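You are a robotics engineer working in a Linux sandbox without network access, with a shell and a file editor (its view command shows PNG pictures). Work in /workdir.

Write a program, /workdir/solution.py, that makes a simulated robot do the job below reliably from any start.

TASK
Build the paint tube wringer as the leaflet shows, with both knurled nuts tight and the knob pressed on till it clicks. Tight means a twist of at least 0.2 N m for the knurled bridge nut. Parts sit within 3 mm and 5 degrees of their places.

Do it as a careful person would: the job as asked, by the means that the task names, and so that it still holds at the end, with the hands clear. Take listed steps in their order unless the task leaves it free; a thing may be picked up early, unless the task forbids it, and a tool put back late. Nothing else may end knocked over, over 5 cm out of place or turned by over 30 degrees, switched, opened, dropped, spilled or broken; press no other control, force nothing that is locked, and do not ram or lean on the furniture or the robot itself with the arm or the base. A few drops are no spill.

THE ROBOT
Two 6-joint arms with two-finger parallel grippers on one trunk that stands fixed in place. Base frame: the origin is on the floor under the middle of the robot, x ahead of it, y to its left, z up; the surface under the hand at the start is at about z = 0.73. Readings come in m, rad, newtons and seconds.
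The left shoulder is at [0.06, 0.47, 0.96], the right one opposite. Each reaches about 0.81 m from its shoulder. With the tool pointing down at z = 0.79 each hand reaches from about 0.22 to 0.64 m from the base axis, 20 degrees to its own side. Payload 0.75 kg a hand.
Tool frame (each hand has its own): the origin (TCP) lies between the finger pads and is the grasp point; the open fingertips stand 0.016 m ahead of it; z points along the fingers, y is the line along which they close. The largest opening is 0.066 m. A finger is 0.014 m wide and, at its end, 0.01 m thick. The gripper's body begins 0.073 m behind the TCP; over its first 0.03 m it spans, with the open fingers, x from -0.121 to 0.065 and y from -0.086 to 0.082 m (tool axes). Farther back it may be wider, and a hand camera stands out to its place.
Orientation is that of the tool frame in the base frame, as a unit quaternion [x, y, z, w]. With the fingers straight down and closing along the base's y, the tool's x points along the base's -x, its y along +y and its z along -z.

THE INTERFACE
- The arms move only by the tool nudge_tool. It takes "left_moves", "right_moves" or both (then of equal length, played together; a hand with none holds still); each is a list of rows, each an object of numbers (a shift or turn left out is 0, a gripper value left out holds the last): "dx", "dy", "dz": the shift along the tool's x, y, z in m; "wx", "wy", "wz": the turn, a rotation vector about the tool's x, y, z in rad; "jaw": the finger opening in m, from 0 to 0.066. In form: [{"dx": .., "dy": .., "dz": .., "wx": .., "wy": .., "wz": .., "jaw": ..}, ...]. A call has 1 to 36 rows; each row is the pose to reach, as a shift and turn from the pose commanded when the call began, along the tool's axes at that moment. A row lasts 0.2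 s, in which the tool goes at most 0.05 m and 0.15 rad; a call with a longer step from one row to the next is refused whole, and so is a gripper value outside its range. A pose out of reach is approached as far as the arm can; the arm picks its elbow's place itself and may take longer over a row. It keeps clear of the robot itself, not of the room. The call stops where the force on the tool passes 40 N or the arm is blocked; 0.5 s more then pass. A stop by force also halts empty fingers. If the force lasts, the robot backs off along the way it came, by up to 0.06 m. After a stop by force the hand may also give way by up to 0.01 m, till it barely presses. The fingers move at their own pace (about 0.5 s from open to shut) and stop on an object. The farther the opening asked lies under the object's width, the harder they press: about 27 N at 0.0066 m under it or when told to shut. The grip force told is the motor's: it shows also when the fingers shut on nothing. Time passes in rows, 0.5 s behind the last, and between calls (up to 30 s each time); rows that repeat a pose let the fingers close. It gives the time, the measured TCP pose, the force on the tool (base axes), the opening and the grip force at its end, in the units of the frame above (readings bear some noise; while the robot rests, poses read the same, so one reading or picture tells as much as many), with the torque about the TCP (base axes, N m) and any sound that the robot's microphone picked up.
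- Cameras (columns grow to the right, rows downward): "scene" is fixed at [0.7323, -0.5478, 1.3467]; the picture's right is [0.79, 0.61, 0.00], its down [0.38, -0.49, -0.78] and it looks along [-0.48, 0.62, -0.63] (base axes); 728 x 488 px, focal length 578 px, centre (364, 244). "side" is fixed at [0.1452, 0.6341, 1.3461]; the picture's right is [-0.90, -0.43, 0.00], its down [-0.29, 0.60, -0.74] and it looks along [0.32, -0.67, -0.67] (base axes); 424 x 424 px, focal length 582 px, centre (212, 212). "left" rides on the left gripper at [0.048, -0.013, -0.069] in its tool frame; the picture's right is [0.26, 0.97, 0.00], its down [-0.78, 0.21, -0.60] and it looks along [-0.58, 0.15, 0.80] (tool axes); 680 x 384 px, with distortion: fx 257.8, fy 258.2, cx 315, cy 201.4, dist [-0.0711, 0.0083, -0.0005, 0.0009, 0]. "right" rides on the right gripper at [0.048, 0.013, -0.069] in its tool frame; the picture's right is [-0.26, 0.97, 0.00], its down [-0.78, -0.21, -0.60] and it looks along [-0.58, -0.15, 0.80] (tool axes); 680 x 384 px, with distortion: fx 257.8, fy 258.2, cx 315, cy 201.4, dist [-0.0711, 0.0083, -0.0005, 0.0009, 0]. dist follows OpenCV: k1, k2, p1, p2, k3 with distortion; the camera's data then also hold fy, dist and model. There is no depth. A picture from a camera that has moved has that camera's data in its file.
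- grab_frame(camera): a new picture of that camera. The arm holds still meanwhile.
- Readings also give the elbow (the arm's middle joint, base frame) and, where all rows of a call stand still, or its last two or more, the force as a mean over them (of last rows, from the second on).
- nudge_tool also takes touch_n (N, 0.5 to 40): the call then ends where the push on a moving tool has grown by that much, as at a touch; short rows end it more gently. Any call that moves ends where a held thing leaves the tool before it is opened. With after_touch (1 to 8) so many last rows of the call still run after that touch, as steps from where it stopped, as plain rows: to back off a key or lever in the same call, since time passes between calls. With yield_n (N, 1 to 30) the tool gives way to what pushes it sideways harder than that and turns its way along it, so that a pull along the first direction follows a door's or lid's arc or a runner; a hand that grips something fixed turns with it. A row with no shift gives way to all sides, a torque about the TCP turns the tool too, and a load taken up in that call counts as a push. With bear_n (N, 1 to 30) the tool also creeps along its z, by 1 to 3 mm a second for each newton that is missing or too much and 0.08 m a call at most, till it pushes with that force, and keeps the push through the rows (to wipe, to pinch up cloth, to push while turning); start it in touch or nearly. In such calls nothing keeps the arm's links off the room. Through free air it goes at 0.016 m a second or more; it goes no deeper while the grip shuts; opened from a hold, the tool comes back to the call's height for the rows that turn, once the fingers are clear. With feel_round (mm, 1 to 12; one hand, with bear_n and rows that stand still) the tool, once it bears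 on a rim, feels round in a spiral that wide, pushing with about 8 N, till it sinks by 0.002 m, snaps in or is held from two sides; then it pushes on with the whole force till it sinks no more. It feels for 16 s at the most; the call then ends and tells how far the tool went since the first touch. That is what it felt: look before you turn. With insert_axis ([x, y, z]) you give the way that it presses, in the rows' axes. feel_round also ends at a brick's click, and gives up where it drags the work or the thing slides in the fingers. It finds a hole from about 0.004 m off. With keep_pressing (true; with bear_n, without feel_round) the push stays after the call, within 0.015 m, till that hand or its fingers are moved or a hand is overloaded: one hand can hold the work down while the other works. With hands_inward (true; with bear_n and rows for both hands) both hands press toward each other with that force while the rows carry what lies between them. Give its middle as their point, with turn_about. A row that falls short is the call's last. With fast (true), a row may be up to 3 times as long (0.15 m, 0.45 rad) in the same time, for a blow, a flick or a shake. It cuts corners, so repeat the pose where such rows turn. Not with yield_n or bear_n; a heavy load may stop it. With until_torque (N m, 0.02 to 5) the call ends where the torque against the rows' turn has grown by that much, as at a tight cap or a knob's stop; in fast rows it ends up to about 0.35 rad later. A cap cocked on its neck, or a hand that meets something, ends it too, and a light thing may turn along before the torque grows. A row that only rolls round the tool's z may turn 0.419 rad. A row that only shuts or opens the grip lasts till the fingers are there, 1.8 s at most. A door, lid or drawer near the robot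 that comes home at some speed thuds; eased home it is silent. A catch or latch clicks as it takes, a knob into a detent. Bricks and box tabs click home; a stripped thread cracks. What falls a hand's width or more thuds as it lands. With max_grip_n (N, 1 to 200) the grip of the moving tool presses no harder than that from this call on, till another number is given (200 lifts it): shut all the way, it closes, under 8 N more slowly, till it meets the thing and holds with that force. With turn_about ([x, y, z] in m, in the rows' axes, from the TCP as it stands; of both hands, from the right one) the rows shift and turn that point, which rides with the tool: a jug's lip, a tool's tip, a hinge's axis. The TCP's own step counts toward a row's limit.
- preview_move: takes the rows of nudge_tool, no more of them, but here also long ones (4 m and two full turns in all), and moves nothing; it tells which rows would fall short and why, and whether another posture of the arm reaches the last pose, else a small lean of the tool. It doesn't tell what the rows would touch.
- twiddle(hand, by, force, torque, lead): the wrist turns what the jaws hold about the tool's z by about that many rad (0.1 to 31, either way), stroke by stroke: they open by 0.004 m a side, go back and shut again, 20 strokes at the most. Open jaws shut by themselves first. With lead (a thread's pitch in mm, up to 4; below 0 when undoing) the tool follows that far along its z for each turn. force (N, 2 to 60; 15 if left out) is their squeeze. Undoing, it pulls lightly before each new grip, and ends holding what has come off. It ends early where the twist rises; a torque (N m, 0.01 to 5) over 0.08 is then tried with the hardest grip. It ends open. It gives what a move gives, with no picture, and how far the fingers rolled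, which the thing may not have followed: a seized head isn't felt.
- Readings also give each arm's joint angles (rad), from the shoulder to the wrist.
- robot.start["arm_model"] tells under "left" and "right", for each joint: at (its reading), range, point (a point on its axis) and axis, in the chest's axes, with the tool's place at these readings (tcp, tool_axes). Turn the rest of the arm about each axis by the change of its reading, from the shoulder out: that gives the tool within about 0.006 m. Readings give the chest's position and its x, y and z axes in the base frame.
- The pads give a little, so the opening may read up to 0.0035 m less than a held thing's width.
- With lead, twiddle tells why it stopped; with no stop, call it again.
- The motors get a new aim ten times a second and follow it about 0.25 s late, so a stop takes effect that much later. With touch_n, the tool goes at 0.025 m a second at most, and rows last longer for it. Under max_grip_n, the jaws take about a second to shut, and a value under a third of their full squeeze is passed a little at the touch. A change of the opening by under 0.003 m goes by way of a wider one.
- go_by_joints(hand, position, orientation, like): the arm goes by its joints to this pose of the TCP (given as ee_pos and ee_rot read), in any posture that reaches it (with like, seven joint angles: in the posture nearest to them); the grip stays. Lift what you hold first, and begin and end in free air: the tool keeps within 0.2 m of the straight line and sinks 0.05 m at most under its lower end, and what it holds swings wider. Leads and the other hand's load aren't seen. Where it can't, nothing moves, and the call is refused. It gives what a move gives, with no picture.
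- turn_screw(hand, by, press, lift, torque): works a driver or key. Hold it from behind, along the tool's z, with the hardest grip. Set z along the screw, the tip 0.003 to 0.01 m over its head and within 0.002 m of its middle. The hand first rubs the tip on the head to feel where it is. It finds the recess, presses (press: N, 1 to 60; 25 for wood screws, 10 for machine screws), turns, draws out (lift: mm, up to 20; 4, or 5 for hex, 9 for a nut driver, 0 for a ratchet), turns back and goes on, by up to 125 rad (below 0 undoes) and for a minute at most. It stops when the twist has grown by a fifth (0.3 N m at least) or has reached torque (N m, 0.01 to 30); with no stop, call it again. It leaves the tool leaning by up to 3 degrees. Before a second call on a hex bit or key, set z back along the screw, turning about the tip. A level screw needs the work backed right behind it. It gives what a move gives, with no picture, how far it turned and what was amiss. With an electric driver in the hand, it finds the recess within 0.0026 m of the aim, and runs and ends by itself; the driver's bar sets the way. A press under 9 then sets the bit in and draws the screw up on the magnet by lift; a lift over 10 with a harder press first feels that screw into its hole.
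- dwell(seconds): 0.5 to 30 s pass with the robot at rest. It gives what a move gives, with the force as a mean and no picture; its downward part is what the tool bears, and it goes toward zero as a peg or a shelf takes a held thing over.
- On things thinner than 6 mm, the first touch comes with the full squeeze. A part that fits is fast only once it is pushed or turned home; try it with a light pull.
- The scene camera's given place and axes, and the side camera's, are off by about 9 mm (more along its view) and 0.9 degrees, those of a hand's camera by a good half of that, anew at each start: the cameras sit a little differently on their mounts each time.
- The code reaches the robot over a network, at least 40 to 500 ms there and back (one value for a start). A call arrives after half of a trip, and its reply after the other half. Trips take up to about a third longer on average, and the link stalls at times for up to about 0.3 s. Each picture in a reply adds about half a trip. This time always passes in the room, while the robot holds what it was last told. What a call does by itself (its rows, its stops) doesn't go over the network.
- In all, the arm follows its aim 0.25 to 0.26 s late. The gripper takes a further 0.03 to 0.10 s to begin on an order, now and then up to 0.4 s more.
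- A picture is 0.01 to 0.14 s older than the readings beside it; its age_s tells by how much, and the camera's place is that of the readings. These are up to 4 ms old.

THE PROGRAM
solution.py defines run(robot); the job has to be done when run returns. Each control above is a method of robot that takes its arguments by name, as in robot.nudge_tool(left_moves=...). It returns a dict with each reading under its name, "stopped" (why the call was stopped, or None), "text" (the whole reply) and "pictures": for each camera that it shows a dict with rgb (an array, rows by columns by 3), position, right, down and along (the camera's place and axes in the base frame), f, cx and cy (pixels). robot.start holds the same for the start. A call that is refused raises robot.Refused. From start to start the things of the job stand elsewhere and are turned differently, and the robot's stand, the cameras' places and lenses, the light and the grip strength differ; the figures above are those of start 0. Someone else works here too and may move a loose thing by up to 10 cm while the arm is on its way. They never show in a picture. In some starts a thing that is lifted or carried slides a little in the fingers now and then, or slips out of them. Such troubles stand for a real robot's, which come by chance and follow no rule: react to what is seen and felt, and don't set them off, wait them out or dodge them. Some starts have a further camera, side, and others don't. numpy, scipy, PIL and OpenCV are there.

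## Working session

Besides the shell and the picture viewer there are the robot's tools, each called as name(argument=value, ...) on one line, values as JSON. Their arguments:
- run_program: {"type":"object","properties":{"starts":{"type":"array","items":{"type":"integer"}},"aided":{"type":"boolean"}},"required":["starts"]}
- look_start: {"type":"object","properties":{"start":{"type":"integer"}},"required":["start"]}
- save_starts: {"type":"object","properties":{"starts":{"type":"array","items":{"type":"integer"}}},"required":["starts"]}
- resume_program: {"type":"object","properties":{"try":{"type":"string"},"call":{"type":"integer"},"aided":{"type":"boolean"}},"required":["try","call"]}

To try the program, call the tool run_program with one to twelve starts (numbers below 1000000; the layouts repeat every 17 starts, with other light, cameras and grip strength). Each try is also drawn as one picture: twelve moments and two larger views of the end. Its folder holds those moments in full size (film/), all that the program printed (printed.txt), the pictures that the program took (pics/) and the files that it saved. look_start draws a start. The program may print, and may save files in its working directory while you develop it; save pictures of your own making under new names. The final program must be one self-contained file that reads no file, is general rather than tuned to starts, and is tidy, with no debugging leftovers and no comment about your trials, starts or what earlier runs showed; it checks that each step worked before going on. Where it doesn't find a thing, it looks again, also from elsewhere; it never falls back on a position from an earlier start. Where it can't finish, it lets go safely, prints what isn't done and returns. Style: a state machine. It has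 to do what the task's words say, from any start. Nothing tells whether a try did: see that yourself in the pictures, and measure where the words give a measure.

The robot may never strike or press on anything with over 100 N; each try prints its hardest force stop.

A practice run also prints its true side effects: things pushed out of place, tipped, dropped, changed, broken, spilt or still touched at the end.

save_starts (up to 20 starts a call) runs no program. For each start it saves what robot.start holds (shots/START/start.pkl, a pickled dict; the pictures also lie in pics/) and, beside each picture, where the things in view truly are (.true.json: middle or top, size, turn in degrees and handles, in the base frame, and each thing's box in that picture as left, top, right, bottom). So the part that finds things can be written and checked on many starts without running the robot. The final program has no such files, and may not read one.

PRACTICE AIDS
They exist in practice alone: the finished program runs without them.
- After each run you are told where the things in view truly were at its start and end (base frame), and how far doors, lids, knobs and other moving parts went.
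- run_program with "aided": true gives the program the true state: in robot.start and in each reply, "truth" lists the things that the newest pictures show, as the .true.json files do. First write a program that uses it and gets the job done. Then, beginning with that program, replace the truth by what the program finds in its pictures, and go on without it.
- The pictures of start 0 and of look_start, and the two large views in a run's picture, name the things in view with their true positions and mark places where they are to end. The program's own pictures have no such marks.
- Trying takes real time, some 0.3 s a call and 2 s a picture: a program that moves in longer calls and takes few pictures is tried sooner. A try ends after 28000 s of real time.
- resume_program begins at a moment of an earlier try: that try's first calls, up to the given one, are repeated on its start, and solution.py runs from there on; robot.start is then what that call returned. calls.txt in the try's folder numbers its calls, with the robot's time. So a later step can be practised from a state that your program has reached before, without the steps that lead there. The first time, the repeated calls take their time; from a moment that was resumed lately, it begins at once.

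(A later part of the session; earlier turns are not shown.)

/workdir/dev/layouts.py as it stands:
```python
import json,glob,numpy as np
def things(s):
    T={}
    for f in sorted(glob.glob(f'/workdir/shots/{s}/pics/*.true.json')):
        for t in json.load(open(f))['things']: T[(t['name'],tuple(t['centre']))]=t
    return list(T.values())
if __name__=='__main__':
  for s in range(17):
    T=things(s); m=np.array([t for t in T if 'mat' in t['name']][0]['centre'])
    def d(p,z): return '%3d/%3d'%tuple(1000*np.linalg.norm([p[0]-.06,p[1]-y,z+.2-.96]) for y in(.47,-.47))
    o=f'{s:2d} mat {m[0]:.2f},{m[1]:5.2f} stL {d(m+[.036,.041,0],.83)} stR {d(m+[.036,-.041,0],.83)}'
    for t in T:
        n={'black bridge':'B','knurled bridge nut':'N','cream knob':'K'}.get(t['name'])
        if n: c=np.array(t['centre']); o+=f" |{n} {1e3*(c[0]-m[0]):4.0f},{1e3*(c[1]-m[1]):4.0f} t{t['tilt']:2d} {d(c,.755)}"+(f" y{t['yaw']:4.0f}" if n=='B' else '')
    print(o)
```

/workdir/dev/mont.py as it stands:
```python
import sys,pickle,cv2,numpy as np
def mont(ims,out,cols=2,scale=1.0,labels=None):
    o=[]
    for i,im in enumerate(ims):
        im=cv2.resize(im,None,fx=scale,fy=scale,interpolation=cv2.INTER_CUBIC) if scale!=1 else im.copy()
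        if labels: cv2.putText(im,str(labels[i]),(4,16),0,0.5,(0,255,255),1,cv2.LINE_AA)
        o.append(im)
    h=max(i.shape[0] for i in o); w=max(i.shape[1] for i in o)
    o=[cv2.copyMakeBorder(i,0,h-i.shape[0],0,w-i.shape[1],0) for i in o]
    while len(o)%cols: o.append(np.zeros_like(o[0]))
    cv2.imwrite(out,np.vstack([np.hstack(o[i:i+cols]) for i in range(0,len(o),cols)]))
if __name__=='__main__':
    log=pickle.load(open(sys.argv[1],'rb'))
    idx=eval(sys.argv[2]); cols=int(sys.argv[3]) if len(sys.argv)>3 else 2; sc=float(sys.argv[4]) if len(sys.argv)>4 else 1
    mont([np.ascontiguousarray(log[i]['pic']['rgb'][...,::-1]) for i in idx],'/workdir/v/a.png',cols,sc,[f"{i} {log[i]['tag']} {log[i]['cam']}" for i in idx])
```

```bash
cd /workdir; cat src/20_camera* src/25_shapes*
```

```text
# ---------------------------------------------------------------------------------------------- pictures

MAT_HALF = np.array([0.17, 0.26])
MAT_HEIGHT = 0.738
TABLE = -0.008
PITCH = 0.02
GRID_X = np.arange(-0.15, 0.151, PITCH)
GRID_Y = np.arange(-0.24, 0.241, PITCH)
GRID = np.array([[[x, y, 0], [0, PITCH, 0]] for x in GRID_X for y in GRID_Y[:-1]]
                + [[[x, y, 0], [PITCH, 0, 0]] for x in GRID_X[:-1] for y in GRID_Y])


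def sample(image, pixels):
    """The image's values at these pixel places; zero outside it."""
    flat = pixels.reshape(-1, 2).astype(np.float32)
    count = len(flat)
    flat = np.concatenate([flat, np.zeros((256 - count % 256, 2), np.float32)]).reshape(-1, 256, 2)
    out = cv2.remap(image, flat, None, cv2.INTER_LINEAR, borderMode=cv2.BORDER_CONSTANT)
    return out.reshape((-1,) + image.shape[2:])[:count].reshape(pixels.shape[:-1] + image.shape[2:])


def shrink(mask, size):
    return cv2.erode(mask.astype(np.uint8), np.ones((size, size), np.uint8)) > 0


def grow(mask, size):
    return cv2.dilate(mask.astype(np.uint8), np.ones((size, size), np.uint8)) > 0


class View:
    """One picture, its lens and the place of its camera."""

    def __init__(self, picture):
        self.rgb = np.asarray(picture["rgb"])
        self.focal = np.array([picture["f"], picture.get("fy", picture["f"])], float)
        self.centre = np.array([picture["cx"], picture["cy"]], float)
        self.dist = np.array(picture.get("dist", [0] * 5), float)
        axes = np.c_[picture["right"], picture["down"], picture["along"]]
        self.read = pose(nearest_rotation(axes), picture["position"])
        self.place = self.read
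        self.height, self.width = self.rgb.shape[:2]
        self.located = False
        self.tool = None
        self.fingers = np.zeros((self.height, self.width), bool)
        self.mat_colour = None

    @cached_property
    def soft(self):
        return cv2.GaussianBlur(self.rgb.astype(np.float32), (0, 0), 0.7)

    def green(self):
        r, g, b = np.moveaxis(self.soft, 2, 0)
        total = r + g + b + 12
        return (g - r > 0.035 * total) & (g - b > 0.005 * total)

    def pale(self):
        """Pixels much brighter than the mat and of little colour, as the table's are."""
        rgb, green = self.soft, self.green()
        level = np.median(rgb[green].sum(1)) if green.any() else 200
        return (rgb.sum(2) > 1.5 * level) & (rgb[..., 0] < 1.45 * rgb[..., 2]) & ~green

    def tinted(self, tint, points):
        """Which of the points look like this material. The mat's colour is the white balance."""
        r, g, b = np.moveaxis(np.log((sample(self.soft, self.project(points)) + 4) / (self.mat_colour + 4)), -1, 0)
        light, warm, yellow = (r + g + b) / 3, r - g, g - b
        plain = (warm > 0.12) & (warm < 0.45) & (yellow < 0.15)
        return {"red": (warm > 0.65) & (yellow < 0.25),
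                "gold": (warm > 0.12) & (yellow > 0.15) & (yellow > warm - 0.2),
                "black": plain & (light < 0.42) & (yellow < warm - 0.27),
                "cream": plain & (light > 0.45) & (yellow > warm - 0.305),
                "grey": plain & (light > 0.1)}[tint]

    def _distort(self, x, y):
        k1, k2, p1, p2, k3 = self.dist
        r2 = np.minimum(x * x + y * y, 6)
        gain = 1 + r2 * (k1 + r2 * (k2 + r2 * k3))
        return gain, 2 * p1 * x * y + p2 * (r2 + 2 * x * x), p1 * (r2 + 2 * y * y) + 2 * p2 * x * y

    def project(self, points, place=None):
        place = self.place if place is None else place
        local = (np.asarray(points, float) - place[:3, 3]) @ place[:3, :3]
        depth = np.maximum(local[..., 2], 1e-4)
        x, y = local[..., 0] / depth, local[..., 1] / depth
        gain, dx, dy = self._distort(x, y)
        return np.stack([x * gain + dx, y * gain + dy], -1) * self.focal + self.centre

    def rays(self, pixels):
        """Directions in the camera's axes."""
        seen = (np.asarray(pixels, float) - self.centre) / self.focal
        x, y = seen[..., 0], seen[..., 1]
        for _ in range(8):
            gain, dx, dy = self._distort(x, y)
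            x, y = (seen[..., 0] - dx) / gain, (seen[..., 1] - dy) / gain
        return np.stack([x, y, np.ones_like(x)], -1)

    def on_plane(self, pixels, height):
        way = self.rays(pixels) @ self.place[:3, :3].T
        return self.place[:3, 3] + way * ((height - self.place[2, 3]) / np.minimum(way[..., 2], -1e-3))[..., None]

    def shows(self, points, margin=2):
        """Which of the points lie in the picture, clear of the hand's own fingers."""
        points = np.asarray(points, float)
        ahead = unit(points - self.place[:3, 3]) @ self.place[:3, 2] > 0.4
        u, v = np.moveaxis(self.project(points), -1, 0)
        inside = ahead & (u >= margin) & (v >= margin) & (u < self.width - 1 - margin) & (v < self.height - 1 - margin)
        return inside & ~self.fingers[np.where(inside, v, 0).round().astype(int), np.where(inside, u, 0).round().astype(int)]


class GridFit:
    """Finds where a camera truly is from the mat's printed grid."""

    def __init__(self, view):
        self.view = view
        self.mat = view.green()
        self.inner = shrink(self.mat, 3).astype(np.float32)
        self.light = np.log(view.rgb.astype(np.float32).sum(2) + 20)

    def run(self, guess, blind):
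        """Sets the view's place; blind means that the guess may be degrees and centimetres off."""
        view = self.view
        view.place = guess
        if blind:
            view.located = self._lock() and self._refine((4, 2)) and self._choose_cell(guess) and self._refine((2, 2))
        else:
            view.located = self._refine((4, 2, 2))
            miss = gap(view.place, guess)
            view.located = view.located and norm(miss[:3]) < 7 * MM and norm(miss[3:]) < 0.03
        if not view.located:
            view.place = guess
        return view.located

    def _lines(self, span):
        """Model points on the grid, where each was seen, and the direction across its line."""
        view = self.view
        points = GRID[:, 0, None] + GRID[:, 1, None] * np.linspace(0.12, 0.88, 13)[None, :, None]
        points = points[view.shows(points[:, 6])]
        pixels = view.project(points)
        along = pixels[:, -1] - pixels[:, 0]
        across = unit(along[:, ::-1] * [-1, 1])
        beside = points[:, 6] + unit(points[:, -1] - points[:, 0])[:, [1, 0, 2]] * PITCH
        spacing = np.abs(((view.project(beside) - pixels[:, 6]) * across).sum(1))
        use = (sample(self.inner, pixels[:, 6]) > 0.9) & (norm(along) > 5) & (spacing > 7)
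        points, pixels, across, spacing = points[use, 6], pixels[use], across[use], spacing[use]
        if len(points) == 0:
            return points, pixels[:, 6], across
        steps = np.arange(-span - 3, span + 3.01, 0.5)
        probe = pixels[:, :, None] + steps[None, None, :, None] * across[:, None, None]
        light, on_mat = sample(self.light, probe), sample(self.inner, probe) > 0.99
        light = cv2.GaussianBlur(light.reshape(-1, len(steps)), (7, 1), 1.2).reshape(light.shape)
        rise, fall = light[..., 5:-5] - light[..., :-10], light[..., 5:-5] - light[..., 10:]
        valid = on_mat[..., 5:-5] & on_mat[..., :-10] & on_mat[..., 10:]
        steps, count = steps[5:-5], valid.sum(1)
        ridge = (np.clip(np.minimum(rise, fall) / 2 + (rise + fall) / 4, -0.15, 0.15) * valid).sum(1)
        ridge = ridge / np.maximum(count, 1) * (count >= 7) * (np.abs(steps) < spacing[:, None] / 2)
        rows, top = np.arange(len(ridge)), ridge[:, 1:-1].argmax(1) + 1
        a, b, c = ridge[rows, top - 1], ridge[rows, top], ridge[rows, top + 1]
        offset = steps[top] + 0.25 * (a - c) / np.minimum(a - 2 * b + c, -1e-9)
        good = (b > 0.008) & (b >= a) & (b >= c) & (a > 0) & (c > 0)
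        return points[good], (pixels[:, 6] + offset[:, None] * across)[good], across[good]

    def _refine(self, spans):
        view, start = self.view, self.view.place
        trust = 1 / np.r_[[0.01] * 3, [0.05] * 3] ** 2
        for span in spans:
            points, seen, across = self._lines(span)
            if len(points) < 30:
                return False
            scale = span / 3 if span > 2 else 0.35

            def errors(place):
                return ((view.project(points, place) - seen) * across).sum(1)

            for _ in range(3):
                error = errors(view.place)
                slope = np.stack([(errors(stepped(view.place, e * 1e-5)) - error) / 1e-5 for e in np.eye(6)], 1)
                weight = 1 / (scale ** 2 + error ** 2)
                normal = slope.T @ (slope * weight[:, None]) + np.diag(trust)
                pull = slope.T @ (weight * error) + gap(view.place, start) * trust
                view.place = stepped(view.place, -np.linalg.solve(normal, pull))
        view.information = normal
        close = np.abs(errors(view.place)) < 0.5
        return close.sum() >= 30 and close.mean() > 0.8

    def _ridges(self):
        """Rays through bright line pixels on the mat, and the normals of the planes that hold those lines."""
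        view = self.view
        ridge = cv2.GaussianBlur(self.light, (0, 0), 0.9) - cv2.GaussianBlur(self.light, (0, 0), 2.2)
        ridge = np.clip(ridge * shrink(self.mat, 7), -0.03, 0.03)
        du, dv = cv2.Sobel(ridge, -1, 1, 0), cv2.Sobel(ridge, -1, 0, 1)
        uu, uv, vv = (cv2.GaussianBlur(k, (0, 0), 3) for k in (du * du, du * dv, dv * dv))
        v, u = np.nonzero((np.hypot(uu - vv, 2 * uv) > 0.55 * (uu + vv)) & (ridge > 0.004))
        every = max(1, len(u) // 4000)
        u, v = u[::every], v[::every]
        slant = np.arctan2(2 * uv[v, u], uu[v, u] - vv[v, u]) / 2
        rays = view.rays(np.c_[u, v])
        return unit(rays), unit(np.cross(rays, view.rays(np.c_[u - np.sin(slant), v + np.cos(slant)])))

    def _lock(self):
        """The camera's axes from the lines' directions, its height from their spacing, its place within a cell."""
        view = self.view
        rays, normals = self._ridges()
        if len(rays) < 100:
            return False
        rot = view.place[:3, :3]
        for scale in (0.1, 0.1, 0.05, 0.05, 0.03, 0.03, 0.02, 0.02):
            turned = normals @ rot.T
            family = (np.abs(turned[:, 1]) < np.abs(turned[:, 0])).astype(int)
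            error, slope = (turned * np.eye(3)[family]).sum(1), np.cross(turned, np.eye(3)[family])
            weight = 1 / (1 + (error / scale) ** 2) ** 2
            normal = slope.T @ (slope * weight[:, None]) + 1e-3 * np.eye(3)
            rot = turn(-np.linalg.solve(normal, slope.T @ (weight * error))) @ rot
        use = np.abs(error) < 0.15
        rays, family = rays[use] @ rot.T, family[use]
        if min((family == 0).sum(), (family == 1).sum()) < 20:
            return False
        x_axis, y_axis = (self._vanishing(rays[family == k], k) for k in (0, 1))
        fix = nearest_rotation(np.array([x_axis, y_axis, np.cross(x_axis, y_axis)]))
        rays = rays @ fix.T
        steep = rays[:, 2] < -0.55
        rays, family = rays[steep], family[steep]
        if min((family == 0).sum(), (family == 1).sum()) < 20:
            return False
        heights = view.place[2, 3] + np.arange(-0.03, 0.03, 0.0005)
        spread = np.where(family == 1, rays[:, 0], rays[:, 1]) / -rays[:, 2]
        waves = np.exp(2j * np.pi * np.outer(heights, spread) / PITCH)
        waves = np.c_[waves[:, family == 1].mean(1), waves[:, family == 0].mean(1)]
        best = np.abs(waves).sum(1).argmax()
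        xy = np.array([GRID_X[0], GRID_Y[0]]) - np.angle(waves[best]) * PITCH / (2 * np.pi)
        xy += PITCH * np.round((view.place[:2, 3] - xy) / PITCH)
        view.place = pose(fix @ rot, [*xy, heights[best]])
        return True

    @staticmethod
    def _vanishing(rays, k):
        """The direction near axis k about which the rays bunch most sharply into lines."""
        rays, best = rays[::max(1, len(rays) // 700)], np.zeros(2)
        for side, rise, width in ((0.005, 0.008, 0.003), (0.001, 0.0016, 0.002)):
            tries = best + np.array([[i * side, j * rise] for i in range(-5, 6) for j in range(-10, 11)])
            angles = np.arctan2(rays[:, 1 - k] - tries[:, :1] * rays[:, k], tries[:, 1:] * rays[:, k] - rays[:, 2])
            size = int(np.pi / width) + 1
            bins = np.clip((angles + np.pi / 2) / width, 0, size - 1).astype(int) + size * np.arange(len(tries))[:, None]
            counts = np.bincount(bins.ravel(), minlength=size * len(tries)).reshape(len(tries), size)
            best = tries[((counts[:, 1:] + counts[:, :-1]) ** 2).sum(1).argmax()]
        axis = np.zeros(3)
        axis[k], axis[1 - k], axis[2] = 1, best[0], best[1]
        return unit(axis)

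    def _choose_cell(self, guess):
        """The grid repeats; the mat's outline tells by how many whole cells the place is off."""
        view = self.view
        cells = np.stack(np.meshgrid(np.arange(-0.24, 0.241, PITCH), np.arange(-0.33, 0.331, PITCH), [0.0]), -1)
        cells = cells.reshape(-1, 3)
        points = cells[:, None] + np.array([[i, j, 0] for i in (-5, 0, 5) for j in (-5, 0, 5)]) * MM
        votes = sample(self.inner - 0.4 * view.pale().astype(np.float32), view.project(points))
        votes = (votes * view.shows(points)).mean(1)
        shifts = PITCH * np.array([[i, j, 0] for i in range(-3, 4) for j in range(-3, 4)])
        scores = np.array([votes[(np.abs(cells + s)[:, :2] < MAT_HALF).all(1)].sum()
                           - (norm(view.place[:3, 3] + s - guess[:3, 3]) / 0.025) ** 2 / 2 for s in shifts])
        view.place = shifted(view.place, shifts[scores.argmax()])
        return np.diff(np.sort(scores))[-1] > 1.5


def find_mat(views):
    """The mat's pose in the robot's base frame, to a centimetre or two."""
    step = 0.005
    xs, ys = np.arange(0.0, 0.9, step), np.arange(-0.7, 0.7, step)
    best = (-np.inf, None)
    marks = [view.green().astype(np.float32) - 0.5 * view.pale().astype(np.float32) for view in views]
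    for yaw in np.radians(np.arange(-30, 31, 2)):
        points = np.stack(np.meshgrid(xs, ys, [MAT_HEIGHT], indexing="ij"), -1)[:, :, 0] @ rot_z(yaw).T
        votes = sum(sample(mark, view.project(points)) * view.shows(points) for mark, view in zip(marks, views))
        size = tuple(int(n) | 1 for n in np.round(2 * MAT_HALF[::-1] / step))
        score = cv2.blur(votes.astype(np.float32), size, borderType=cv2.BORDER_CONSTANT)
        if score.max() > best[0]:
            best = (score.max(), pose(rot_z(yaw), points[score >= 0.998 * score.max()].mean(0)))
    if best[0] < 0.15:
        raise Trouble("the work mat is not in view")
    return best[1]


# ---------------------------------------------------------------------------------------------- shapes

def block(xs, ys, zs):
    return np.array([[x, y, z] for x in xs for y in ys for z in zs], float)


def ring(radius, height, sides=24, at=(0, 0)):
    angles = np.arange(sides) * 2 * np.pi / sides
    return np.c_[at[0] + radius * np.cos(angles), at[1] + radius * np.sin(angles), np.full(sides, height)]


def rod(*rings, sides=24, at=(0, 0)):
    """A round body along z from (radius, height) pairs."""
    return np.concatenate([ring(radius, height, sides, at) for radius, height in rings])


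def prism(outline, ys):
    return np.array([[x, y, z] for x, z in outline for y in ys], float)


FINGER = [(16, -1.5, 8.5, 0, 2.5), (0, -8, 12.5, 1, 9.5), (-20, -16, 19.5, 2.2, 18.5), (-42, -27, 29, 3.5, 26),
          (-52, -27, 29, 4, 28), (-73, -22, 23, 5, 28)]


def finger(opening, side):
    """A finger's cross-sections in the tool's frame, from its tip back."""
    return np.array([[[x, side * (y + opening / MM / 2), z] for x, y in ((a, c), (b, c), (b, d), (a, d))]
                     for z, a, b, c, d in FINGER]) * MM


def finger_mask(view, mount, opening):
    mask = np.zeros((view.height, view.width), np.uint8)
    for side in (-1, 1):
        sections = finger(opening, side)
        for near, far in zip(sections, sections[1:]):
            points = np.linspace(near, far, 8).reshape(-1, 3)
            points = points[unit(points - mount[:3, 3]) @ mount[:3, 2] > 0.2]
            if len(points) > 2:
                cv2.fillConvexPoly(mask, cv2.convexHull(view.project(points, mount).round().astype(np.int32)), 1)
    return grow(mask, 5)


class Shape:
    """A rigid thing as a union of convex bodies (corner points in mm), with points along its edges."""

    def __init__(self, bodies, holes=(), step=2.0):
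        self.bodies = [np.asarray(body, float) * MM for body in bodies]
        self.planes, rows = [], []
        for body in self.bodies:
            hull = ConvexHull(body)
            self.planes.append(np.unique(hull.equations.round(6), axis=0))
            for i, j in ((i, j) for i, beside in enumerate(hull.neighbors) for j in beside if i < j):
                one, other = hull.equations[[i, j], :3]
                if one @ other < 0.9995:
                    a, b = body[np.intersect1d(hull.simplices[i], hull.simplices[j])]
                    count = max(1, round(norm(b - a) / MM / step))
                    rows += [[a + (b - a) * (k + 0.5) / count, unit(b - a), one, other] for k in range(count)]
        sharp = [one @ other < 0.8 for _, _, one, other in rows]
        for points, facing in holes:
            tangents = unit(np.roll(points, -1, 0) - np.roll(points, 1, 0))
            rows += [[point * MM, tangent, facing, facing] for point, tangent in zip(points, tangents)]
            sharp += [True] * len(points)
        self.points, self.tangents, self.one, self.other = np.moveaxis(np.array(rows), 1, 0)
        self.sharp = np.array(sharp)
        self.corners = np.concatenate(self.bodies)
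        self.middle = (self.corners.min(0) + self.corners.max(0)) / 2
        self.radius = norm(self.corners - self.middle).max()

    def hides(self, place, eye, points):
        """Which of the points lie behind this thing, as seen from the eye."""
        eye, points = carry(inverse(place), eye), carry(inverse(place), points)
        hidden = np.zeros(len(points), bool)
        near = np.nonzero(norm(np.cross(unit(points - eye), self.middle - eye)) < self.radius)[0]
        for planes in self.planes if len(near) else ():
            start, rate = planes[:, :3] @ eye + planes[:, 3] + 0.15 * MM, (points[near] - eye) @ planes[:, :3].T
            cut = -start / np.where(np.abs(rate) < 1e-12, 1e-12, rate)
            hidden[near] |= np.where(rate < 0, cut, 0).max(1).clip(0) < np.where(rate >= 0, cut, 1).min(1).clip(max=1)
        return hidden

    def edges(self, place, view, others=()):
        """The edge points that the view shows, their directions, and which of them belong to the outline."""
        eye = view.place[:3, 3]
        sight = carry(inverse(place), eye) - self.points
        one, other = (sight * self.one).sum(1) > 0, (sight * self.other).sum(1) > 0
        index = np.nonzero((one != other) | (one & self.sharp))[0]
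        index = index[view.shows(carry(place, self.points[index]), 6)]
        for shape, where in [(self, place), *others]:
            index = index[~shape.hides(where, eye, carry(place, self.points[index]))]
        return carry(place, self.points[index]), self.tangents[index] @ place[:3, :3].T, (one != other)[index]


COLOUR_MIX = np.array([[1, 1, 1], [2.5, -2.5, 0], [1, 1, -2]]).T / 3
CLEAR_EDGE = 0.06


def edge_peaks(view, points, tangents, span):
    """For each model point: its pixel, the direction across its edge, and the colour steps along that line."""
    pixels = view.project(points)
    along = unit(view.project(points + 0.1 * MM * tangents) - pixels)
    across = along[:, ::-1] * [-1, 1]
    steps = np.arange(-span - 1, span + 1.01, 0.5)
    probe = pixels[:, None, None] + steps[:, None, None] * across[:, None, None] + np.c_[[-1.2, 0, 1.2]] * along[:, None, None]
    colours = sample(view.soft, probe).mean(2)
    change = norm((colours[:, 2:] - colours[:, :-2]) @ COLOUR_MIX) / (colours.mean((1, 2))[:, None] + 25)
    a, b, c = change[:, :-2], change[:, 1:-1], change[:, 2:]
    offsets = steps[2:-2] + 0.25 * np.clip((a - c) / np.minimum(a - 2 * b + c, -1e-9), -1, 1)
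    strength = np.where((b > a) & (b >= c), b ** 2 / (b ** 2 + CLEAR_EDGE ** 2), 0)
    return pixels, across, offsets, strength * (0.5 + 0.5 * b / (change.max(1, keepdims=True) + 1e-9))


def fit(shape, guess, views, spread, others=(), spans=(8, 4, 3)):
    """Moves the shape onto the pictures' edges. The spread (six deviations in the outer axes, or their
    covariance) tells how far from the guess it may be. Gives the pose and a score from 0 to 1."""
    spread = np.asarray(spread, float)
    trust = np.linalg.inv(np.diag(spread ** 2) if spread.ndim == 1 else spread)
    place, score = guess, 0.0
    for span in spans:
        slopes, offsets, strengths = [], [], []
        for view in views:
            points, tangents, _ = shape.edges(place, view, others)
            if len(points):
                pixels, across, offset, strength = edge_peaks(view, points, tangents, span)
                slope = np.stack([((view.project(points + 1e-5 * e) - pixels) * across).sum(1) for e in np.eye(3)], 1) / 1e-5
                slopes.append(np.c_[slope, np.cross(points - place[:3, 3], slope)])
                offsets.append(offset)
                strengths.append(strength)
        if sum(map(len, slopes)) < 12:
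            return place, 0.0
        slope, offset, strength = map(np.concatenate, (slopes, offsets, strengths))
        step, away = np.zeros(6), gap(place, guess)
        for width in np.geomspace(span / 2.5, max(0.6, span / 7), 7):
            miss = offset - (slope @ step)[:, None]
            belief = strength * np.exp(-(miss / width) ** 2 / 2)
            belief /= belief.sum(1, keepdims=True) + 0.15
            weight = 0.5 / max(1, width) ** 2
            step += np.linalg.solve(weight * slope.T @ (slope * belief.sum(1)[:, None]) + trust,
                                    weight * slope.T @ (belief * miss).sum(1) - trust @ (away + step))
        place = stepped(place, step)
        score = (strength * np.exp(-(offset - (slope @ step)[:, None]) ** 2 / 2)).max(1).mean()
    return place, score
```

View /workdir/runs/030_start11/film.png

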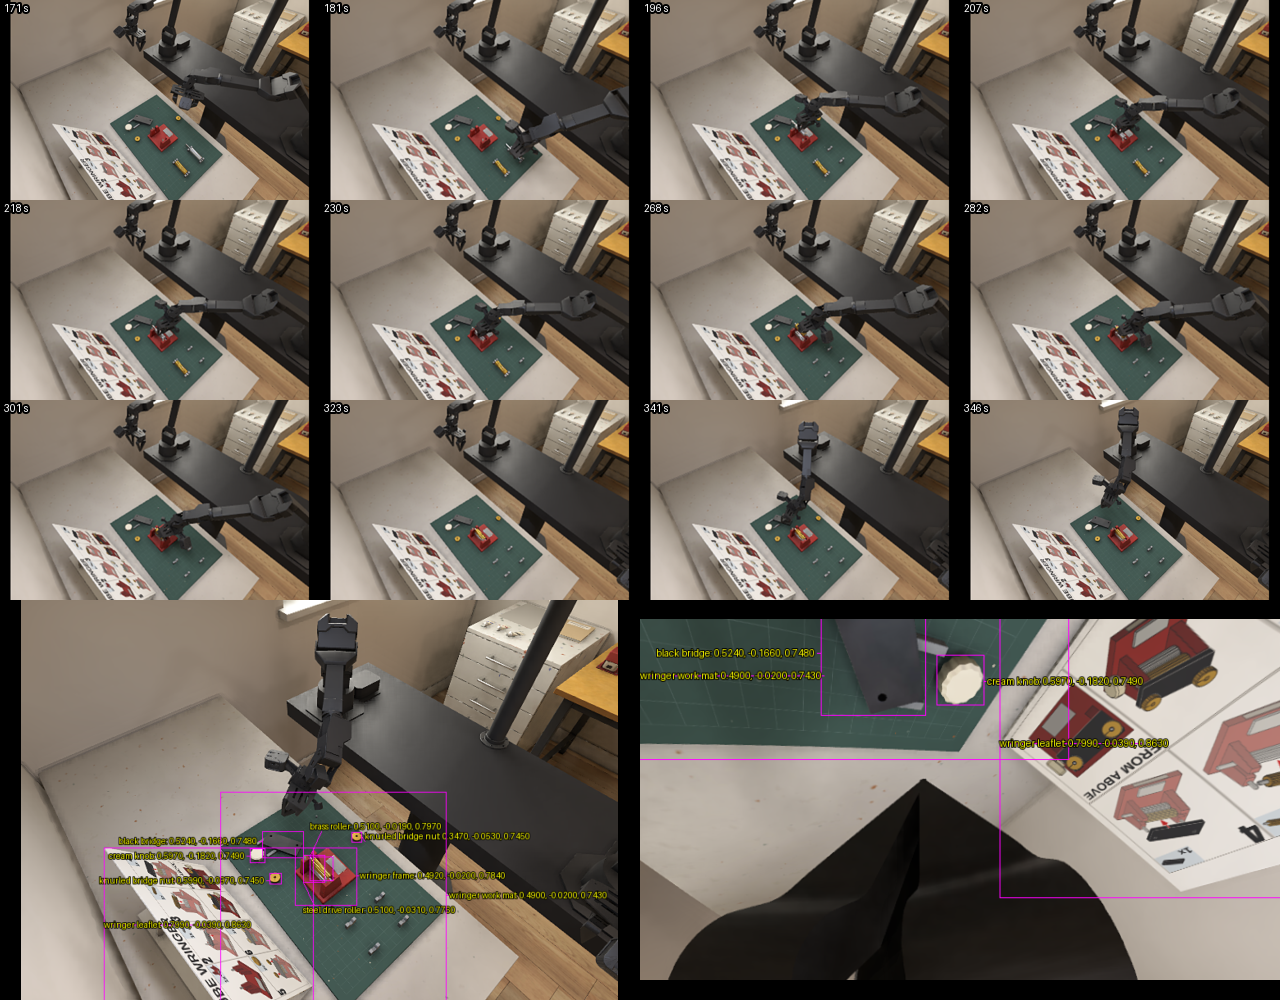

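```bash
cd /workdir; grep -h -o -E "(stopped[^|]*|[^|]*short by[^|]*|heard[^|]*)" runs/*/replies.txt | sed -E 's/[0-9.]+/N/g' | sort | uniq -c | sort -rn | head -20; grep -h found runs/02[6-9]*/log.txt | head -30; cat dev/pl.py | head -40; cat dev/data.py
```

```text
      4 stopped in row N (left hand): the torque grew by the amount asked; the commanded pose is now the measured one
      3 stopped in row N (left hand): the held thing left the tool; the commanded pose is now the measured one
      2 stopped in row N (right hand): the held thing left the tool; the commanded pose is now the measured one
      2 heard: snap
      2  left hand out of reach, approached as far as the arm can: row N (row N: joint N at its end (N is at the shoulder); short by N m and N rad) 
      1 stopped: the jaws are shut, and hold nothing
      1 stopped: the grip shut on nothing
      1 stopped in row N (right hand): the force on the tool passed its limit at N N (the readings are from after the stop); the commanded pose is now the measured one
      1 heard: thud 
      1 heard: pop
      1  right hand out of reach, approached as far as the arm can: row N (row N: the arm would meet the robot's body; short by N m and N rad) 
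      1  left hand out of reach, approached as far as the arm can: row N (row N: the arm would meet the robot's body; short by N m and N rad) 
70 found frame <-0.2,0.3,-0.0 y0 t0> 0.589
70 found steel roller <-60.2,174.9,14.8 y0 t90> 0.684
70 found brass roller <39.8,175.1,13.8 y0 t89> 0.662
70 found bridge <19.1,-151.1,8.0 y-148 t17> 0.624
70 found nut <-142.8,-32.8,-0.0 y-0 t0> 0.737
70 found nut <109.0,-76.8,-0.0 y-0 t0> 0.734
70 found knob <107.3,-161.9,0.0 y0 t0> 0.615
70 found frame <-0.1,0.4,-0.0 y0 t0> 0.623
70 found steel roller <-60.4,174.8,14.5 y0 t89> 0.655
70 found brass roller <40.0,175.2,14.0 y1 t89> 0.757
70 found bridge <33.2,-139.9,8.6 y11 t5> 0.652
70 found nut <136.1,-157.8,-0.0 y-0 t0> 0.742
70 found nut <-62.0,-145.8,-0.0 y-0 t0> 0.707
70 found knob <-37.4,-268.1,-2.8 y-41 t39> 0.475
from data import *
import time
SEATS={'steel':pose(ALONG_SHAFT,[.02,0,.038]),'brass':pose(ALONG_SHAFT,[.02,0,.059]),'bridge':pose(None,[.027,0,.074]),'nutL':pose(None,[.037,.04,.0893]),'nutR':pose(None,[.037,-.04,.0893]),'knob':pose(ALONG_SHAFT,[.02,-.048,.038])}
def world(s):
    T=true_things(s); m=np.array([t for t in layouts.things(s%17) if 'mat' in t['name']][0]['centre']); m[2]=.738
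    L,R=H.load('/workdir/runs/019_start22/state_63.pkl')
    for a in (L,R): a.model.base_guess=pose(None,-m); a.model._set(np.zeros(18)); a.touch_up=np.eye(4)
    P={}
    for n,c,t in T:
        tilt=np.radians(t['tilt']); tr=turn([tilt,0,0])
        if n=='black bridge': r=rot_z(np.radians(t['yaw']+90))@rot_y(tilt); P['bridge']=(BRIDGE_KIND,pose(r,c-r@[0,0,.0005]))
        if n=='cream knob': P['knob']=(KNOB_KIND,KNOB_KIND.squared(pose(tr,c-tr@[0,0,.011]+[0,0,.001*(tilt>0)])))
        if 'nut' in n: P['nut1' if 'nut1' not in P else 'nut2']=(NUT_KIND,NUT_KIND.squared(pose(tr,c-tr@[0,0,.007])))
    P['steel']=(STEEL_KIND,pose(ALONG_SHAFT,[-.06,.175,.0145])); P['brass']=(BRASS_KIND,pose(ALONG_SHAFT,[.04,.175,.0145]))
    return L,R,P,[(ROBOT_SLAB,pose(None,-m)),(FIXTURES,np.eye(4))],m
def simulate(L,R,P,fixed,F=np.eye(4)):
    o=''; ks=sorted(['nut1','nut2'],key=lambda k:-P[k][1][1,3]); cost=[0]
    main.LOG=lambda *a: cost.__setitem__(0,a[1])
    lean=lambda t:np.degrees(angle_between(t[:3,2],-EZ))
    for name,seat in (('steel','steel'),('brass','brass'),('bridge','bridge'),(ks[0],'nutL'),(ks[1],'nutR'),('knob','knob')):
        kind,place=P[name]; T=Terrain(fixed+[(FRAME,F)]+[(k.shape,p) for n,(k,p) in P.items() if n!=name])
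        S={'steel':STEEL_SEAT,'brass':BRASS_SEAT,'bridge':BRIDGE_SEAT,'nutL':NUT_SEATS[0],'nutR':NUT_SEATS[1],'knob':shifted(KNOB_SEAT,[0,-.003,0])}[seat]
        puts=turning_choices([L,R],S,T) if kind is NUT_KIND else choices([L,R],kind,kind.fine_grips,S,T,-EY if name=='knob' else EZ)
        o+=f' |{seat[:4]}'
        for k in range(4):
            pk,put=plan([L,R],kind,place,puts,T)
            if pk is None: o+=' NONE'; break
            o+=f' {cost[0]:.1f}'*(k==0)+f' {pk.arm.side[0]}{lean(pk.tool):.0f}'+'r'*pk.grip.rough
            if put is not None: o+=f'>{lean(put.tool):.0f}'+(f'a{len(put.arc)}' if kind is NUT_KIND else ''); break
            c,_,place=relay(kind,place,[Choice(0,pk.arm,pk.grip,pk.tool)],puts,T)
            o+=f'({place[0,3]*1e3:.0f},{place[1,3]*1e3:.0f})'
        P[name]=(kind,F@S)
    return o
if __name__=='__main__':
  import main
  for s in eval(sys.argv[1]) if len(sys.argv)>1 else range(17):
    L,R,P,fixed,m=world(s); t0=time.time()
    print(f'{s:2d}',simulate(L,R,P,fixed),f'{time.time()-t0:.0f}s',flush=True)
import sys; sys.path.insert(0,'/workdir/dev')
from exp import *
from mont import mont
import layouts,glob
def load(run):
    V=H.views(run)
    for v in V: v.fingers=finger_mask(v,v.mount,v.opening)
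    return V
def true_things(s):
    T=layouts.things(s%17); m=np.array([t for t in T if 'mat' in t['name']][0]['centre']); m[2]=0.738
    return [(t['name'],np.array(t['centre'])-m,t) for t in T]
def overlay(v,items,size=(340,260),zoom=None,centre=None,draw=True,gamma=0.7):
    sh,pl=items[0]; px=v.project(carry(pl,sh.corners)); c=(px.min(0)+px.max(0))/2 if centre is None else v.project(np.array(centre))
    z=zoom or min(6,0.85*min(np.array(size)/(px.max(0)-px.min(0))))
    M=np.array([[z,0,size[0]/2-z*c[0]],[0,z,size[1]/2-z*c[1]]])
    im=cv2.warpAffine((255*(v.rgb[...,::-1]/255)**gamma).astype(np.uint8),M,size,flags=cv2.INTER_CUBIC)
    for k,(sh,pl) in enumerate(items if draw else []):
        P,T,o=sh.edges(pl,v,items[:k]+items[k+1:])
        for p,oo in zip(v.project(P)@M[:,:2].T+M[:,2],o): cv2.circle(im,tuple((p*8).round().astype(int)),6,(255,255,0) if oo else (0,255,0),-1,cv2.LINE_AA,3)
    return im
def refine(build,P,groups,free,iters=6,spread=None,span=4):
    """groups: [[pose, views, others]]; refines the named params together with the poses"""
    P=dict(P)
    for it in range(iters):
        sh=build(**P); V0=sh.corners
        # barycentric weights of samples
        W=np.zeros((len(sh.points),len(V0)))
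        for i,(p,t) in enumerate(zip(sh.points,sh.tangents)):
            on=np.nonzero(norm(np.cross(V0-p,t))<2e-7)[0]; s=(V0[on]-p)@t
            if (s<0).any() and (s>0).any():
                a=on[s<0][s[s<0].argmax()]; b=on[s>0][s[s>0].argmin()]; sa,sb=s[s<0].max(),s[s>0].min(); W[i,a]=sb/(sb-sa); W[i,b]=-sa/(sb-sa)
        hole=W.sum(1)==0; D=[]
        for k in free:
            s2=build(**{**P,k:P[k]+0.01}); d=W@(s2.corners-V0)/0.01
            if hole.any(): d[hole]=(s2.points[-hole.sum():]-sh.points[hole])/0.01
            D.append(d)
        D=np.array(D); N=np.eye(len(free))/1.5**2; g=np.zeros(len(free)); sc=[]
        for G in groups:
            sp=G[3] if len(G)>3 else spread
            G[0],s=fit(sh,G[0],G[1],sp,G[2],spans=(span,3)); sc.append(s); pl=G[0]; A=[];b=[];w=[]
            for v in G[1]:
                pts,tan,_=sh.edges(pl,v,G[2])
                if not len(pts): continue
                idx=np.array([norm(sh.points-p).argmin() for p in carry(inverse(pl),pts)])
                px,ac,off,st=edge_peaks(v,pts,tan,span)
                sl=np.stack([((v.project(pts+1e-5*e)-px)*ac).sum(1) for e in np.eye(3)],1)/1e-5
                width=1.6 if it<iters//2 else 0.9
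                be=st*np.exp(-(off/width)**2/2); be/=be.sum(1,keepdims=True)+0.15
                A.append(np.c_[np.einsum('kij,ij->ik',D[:,idx]@pl[:3,:3].T,sl),sl,np.cross(pts-pl[:3,3],sl)]); b.append((be*off).sum(1)); w.append(be.sum(1))
            A,b,w=map(np.concatenate,(A,b,w)); n=len(free); Hh=A.T@(A*w[:,None]); gg=A.T@b
            Hp=Hh[n:,n:]+np.diag(1/np.array(sp)**2); K=Hh[:n,n:]@np.linalg.inv(Hp)
            N+=Hh[:n,:n]-K@Hh[n:,:n]; g+=gg[:n]-K@gg[n:]
        d=np.linalg.solve(N,g)
        for k,x in zip(free,d): P[k]=round(P[k]+1.3*x,3)
    print('scores',np.array(sc)); print({k:(round(float(P[k]),2),round(float(s),2)) for k,s in zip(free,np.sqrt(np.diag(np.linalg.inv(N))))})
    return P
```

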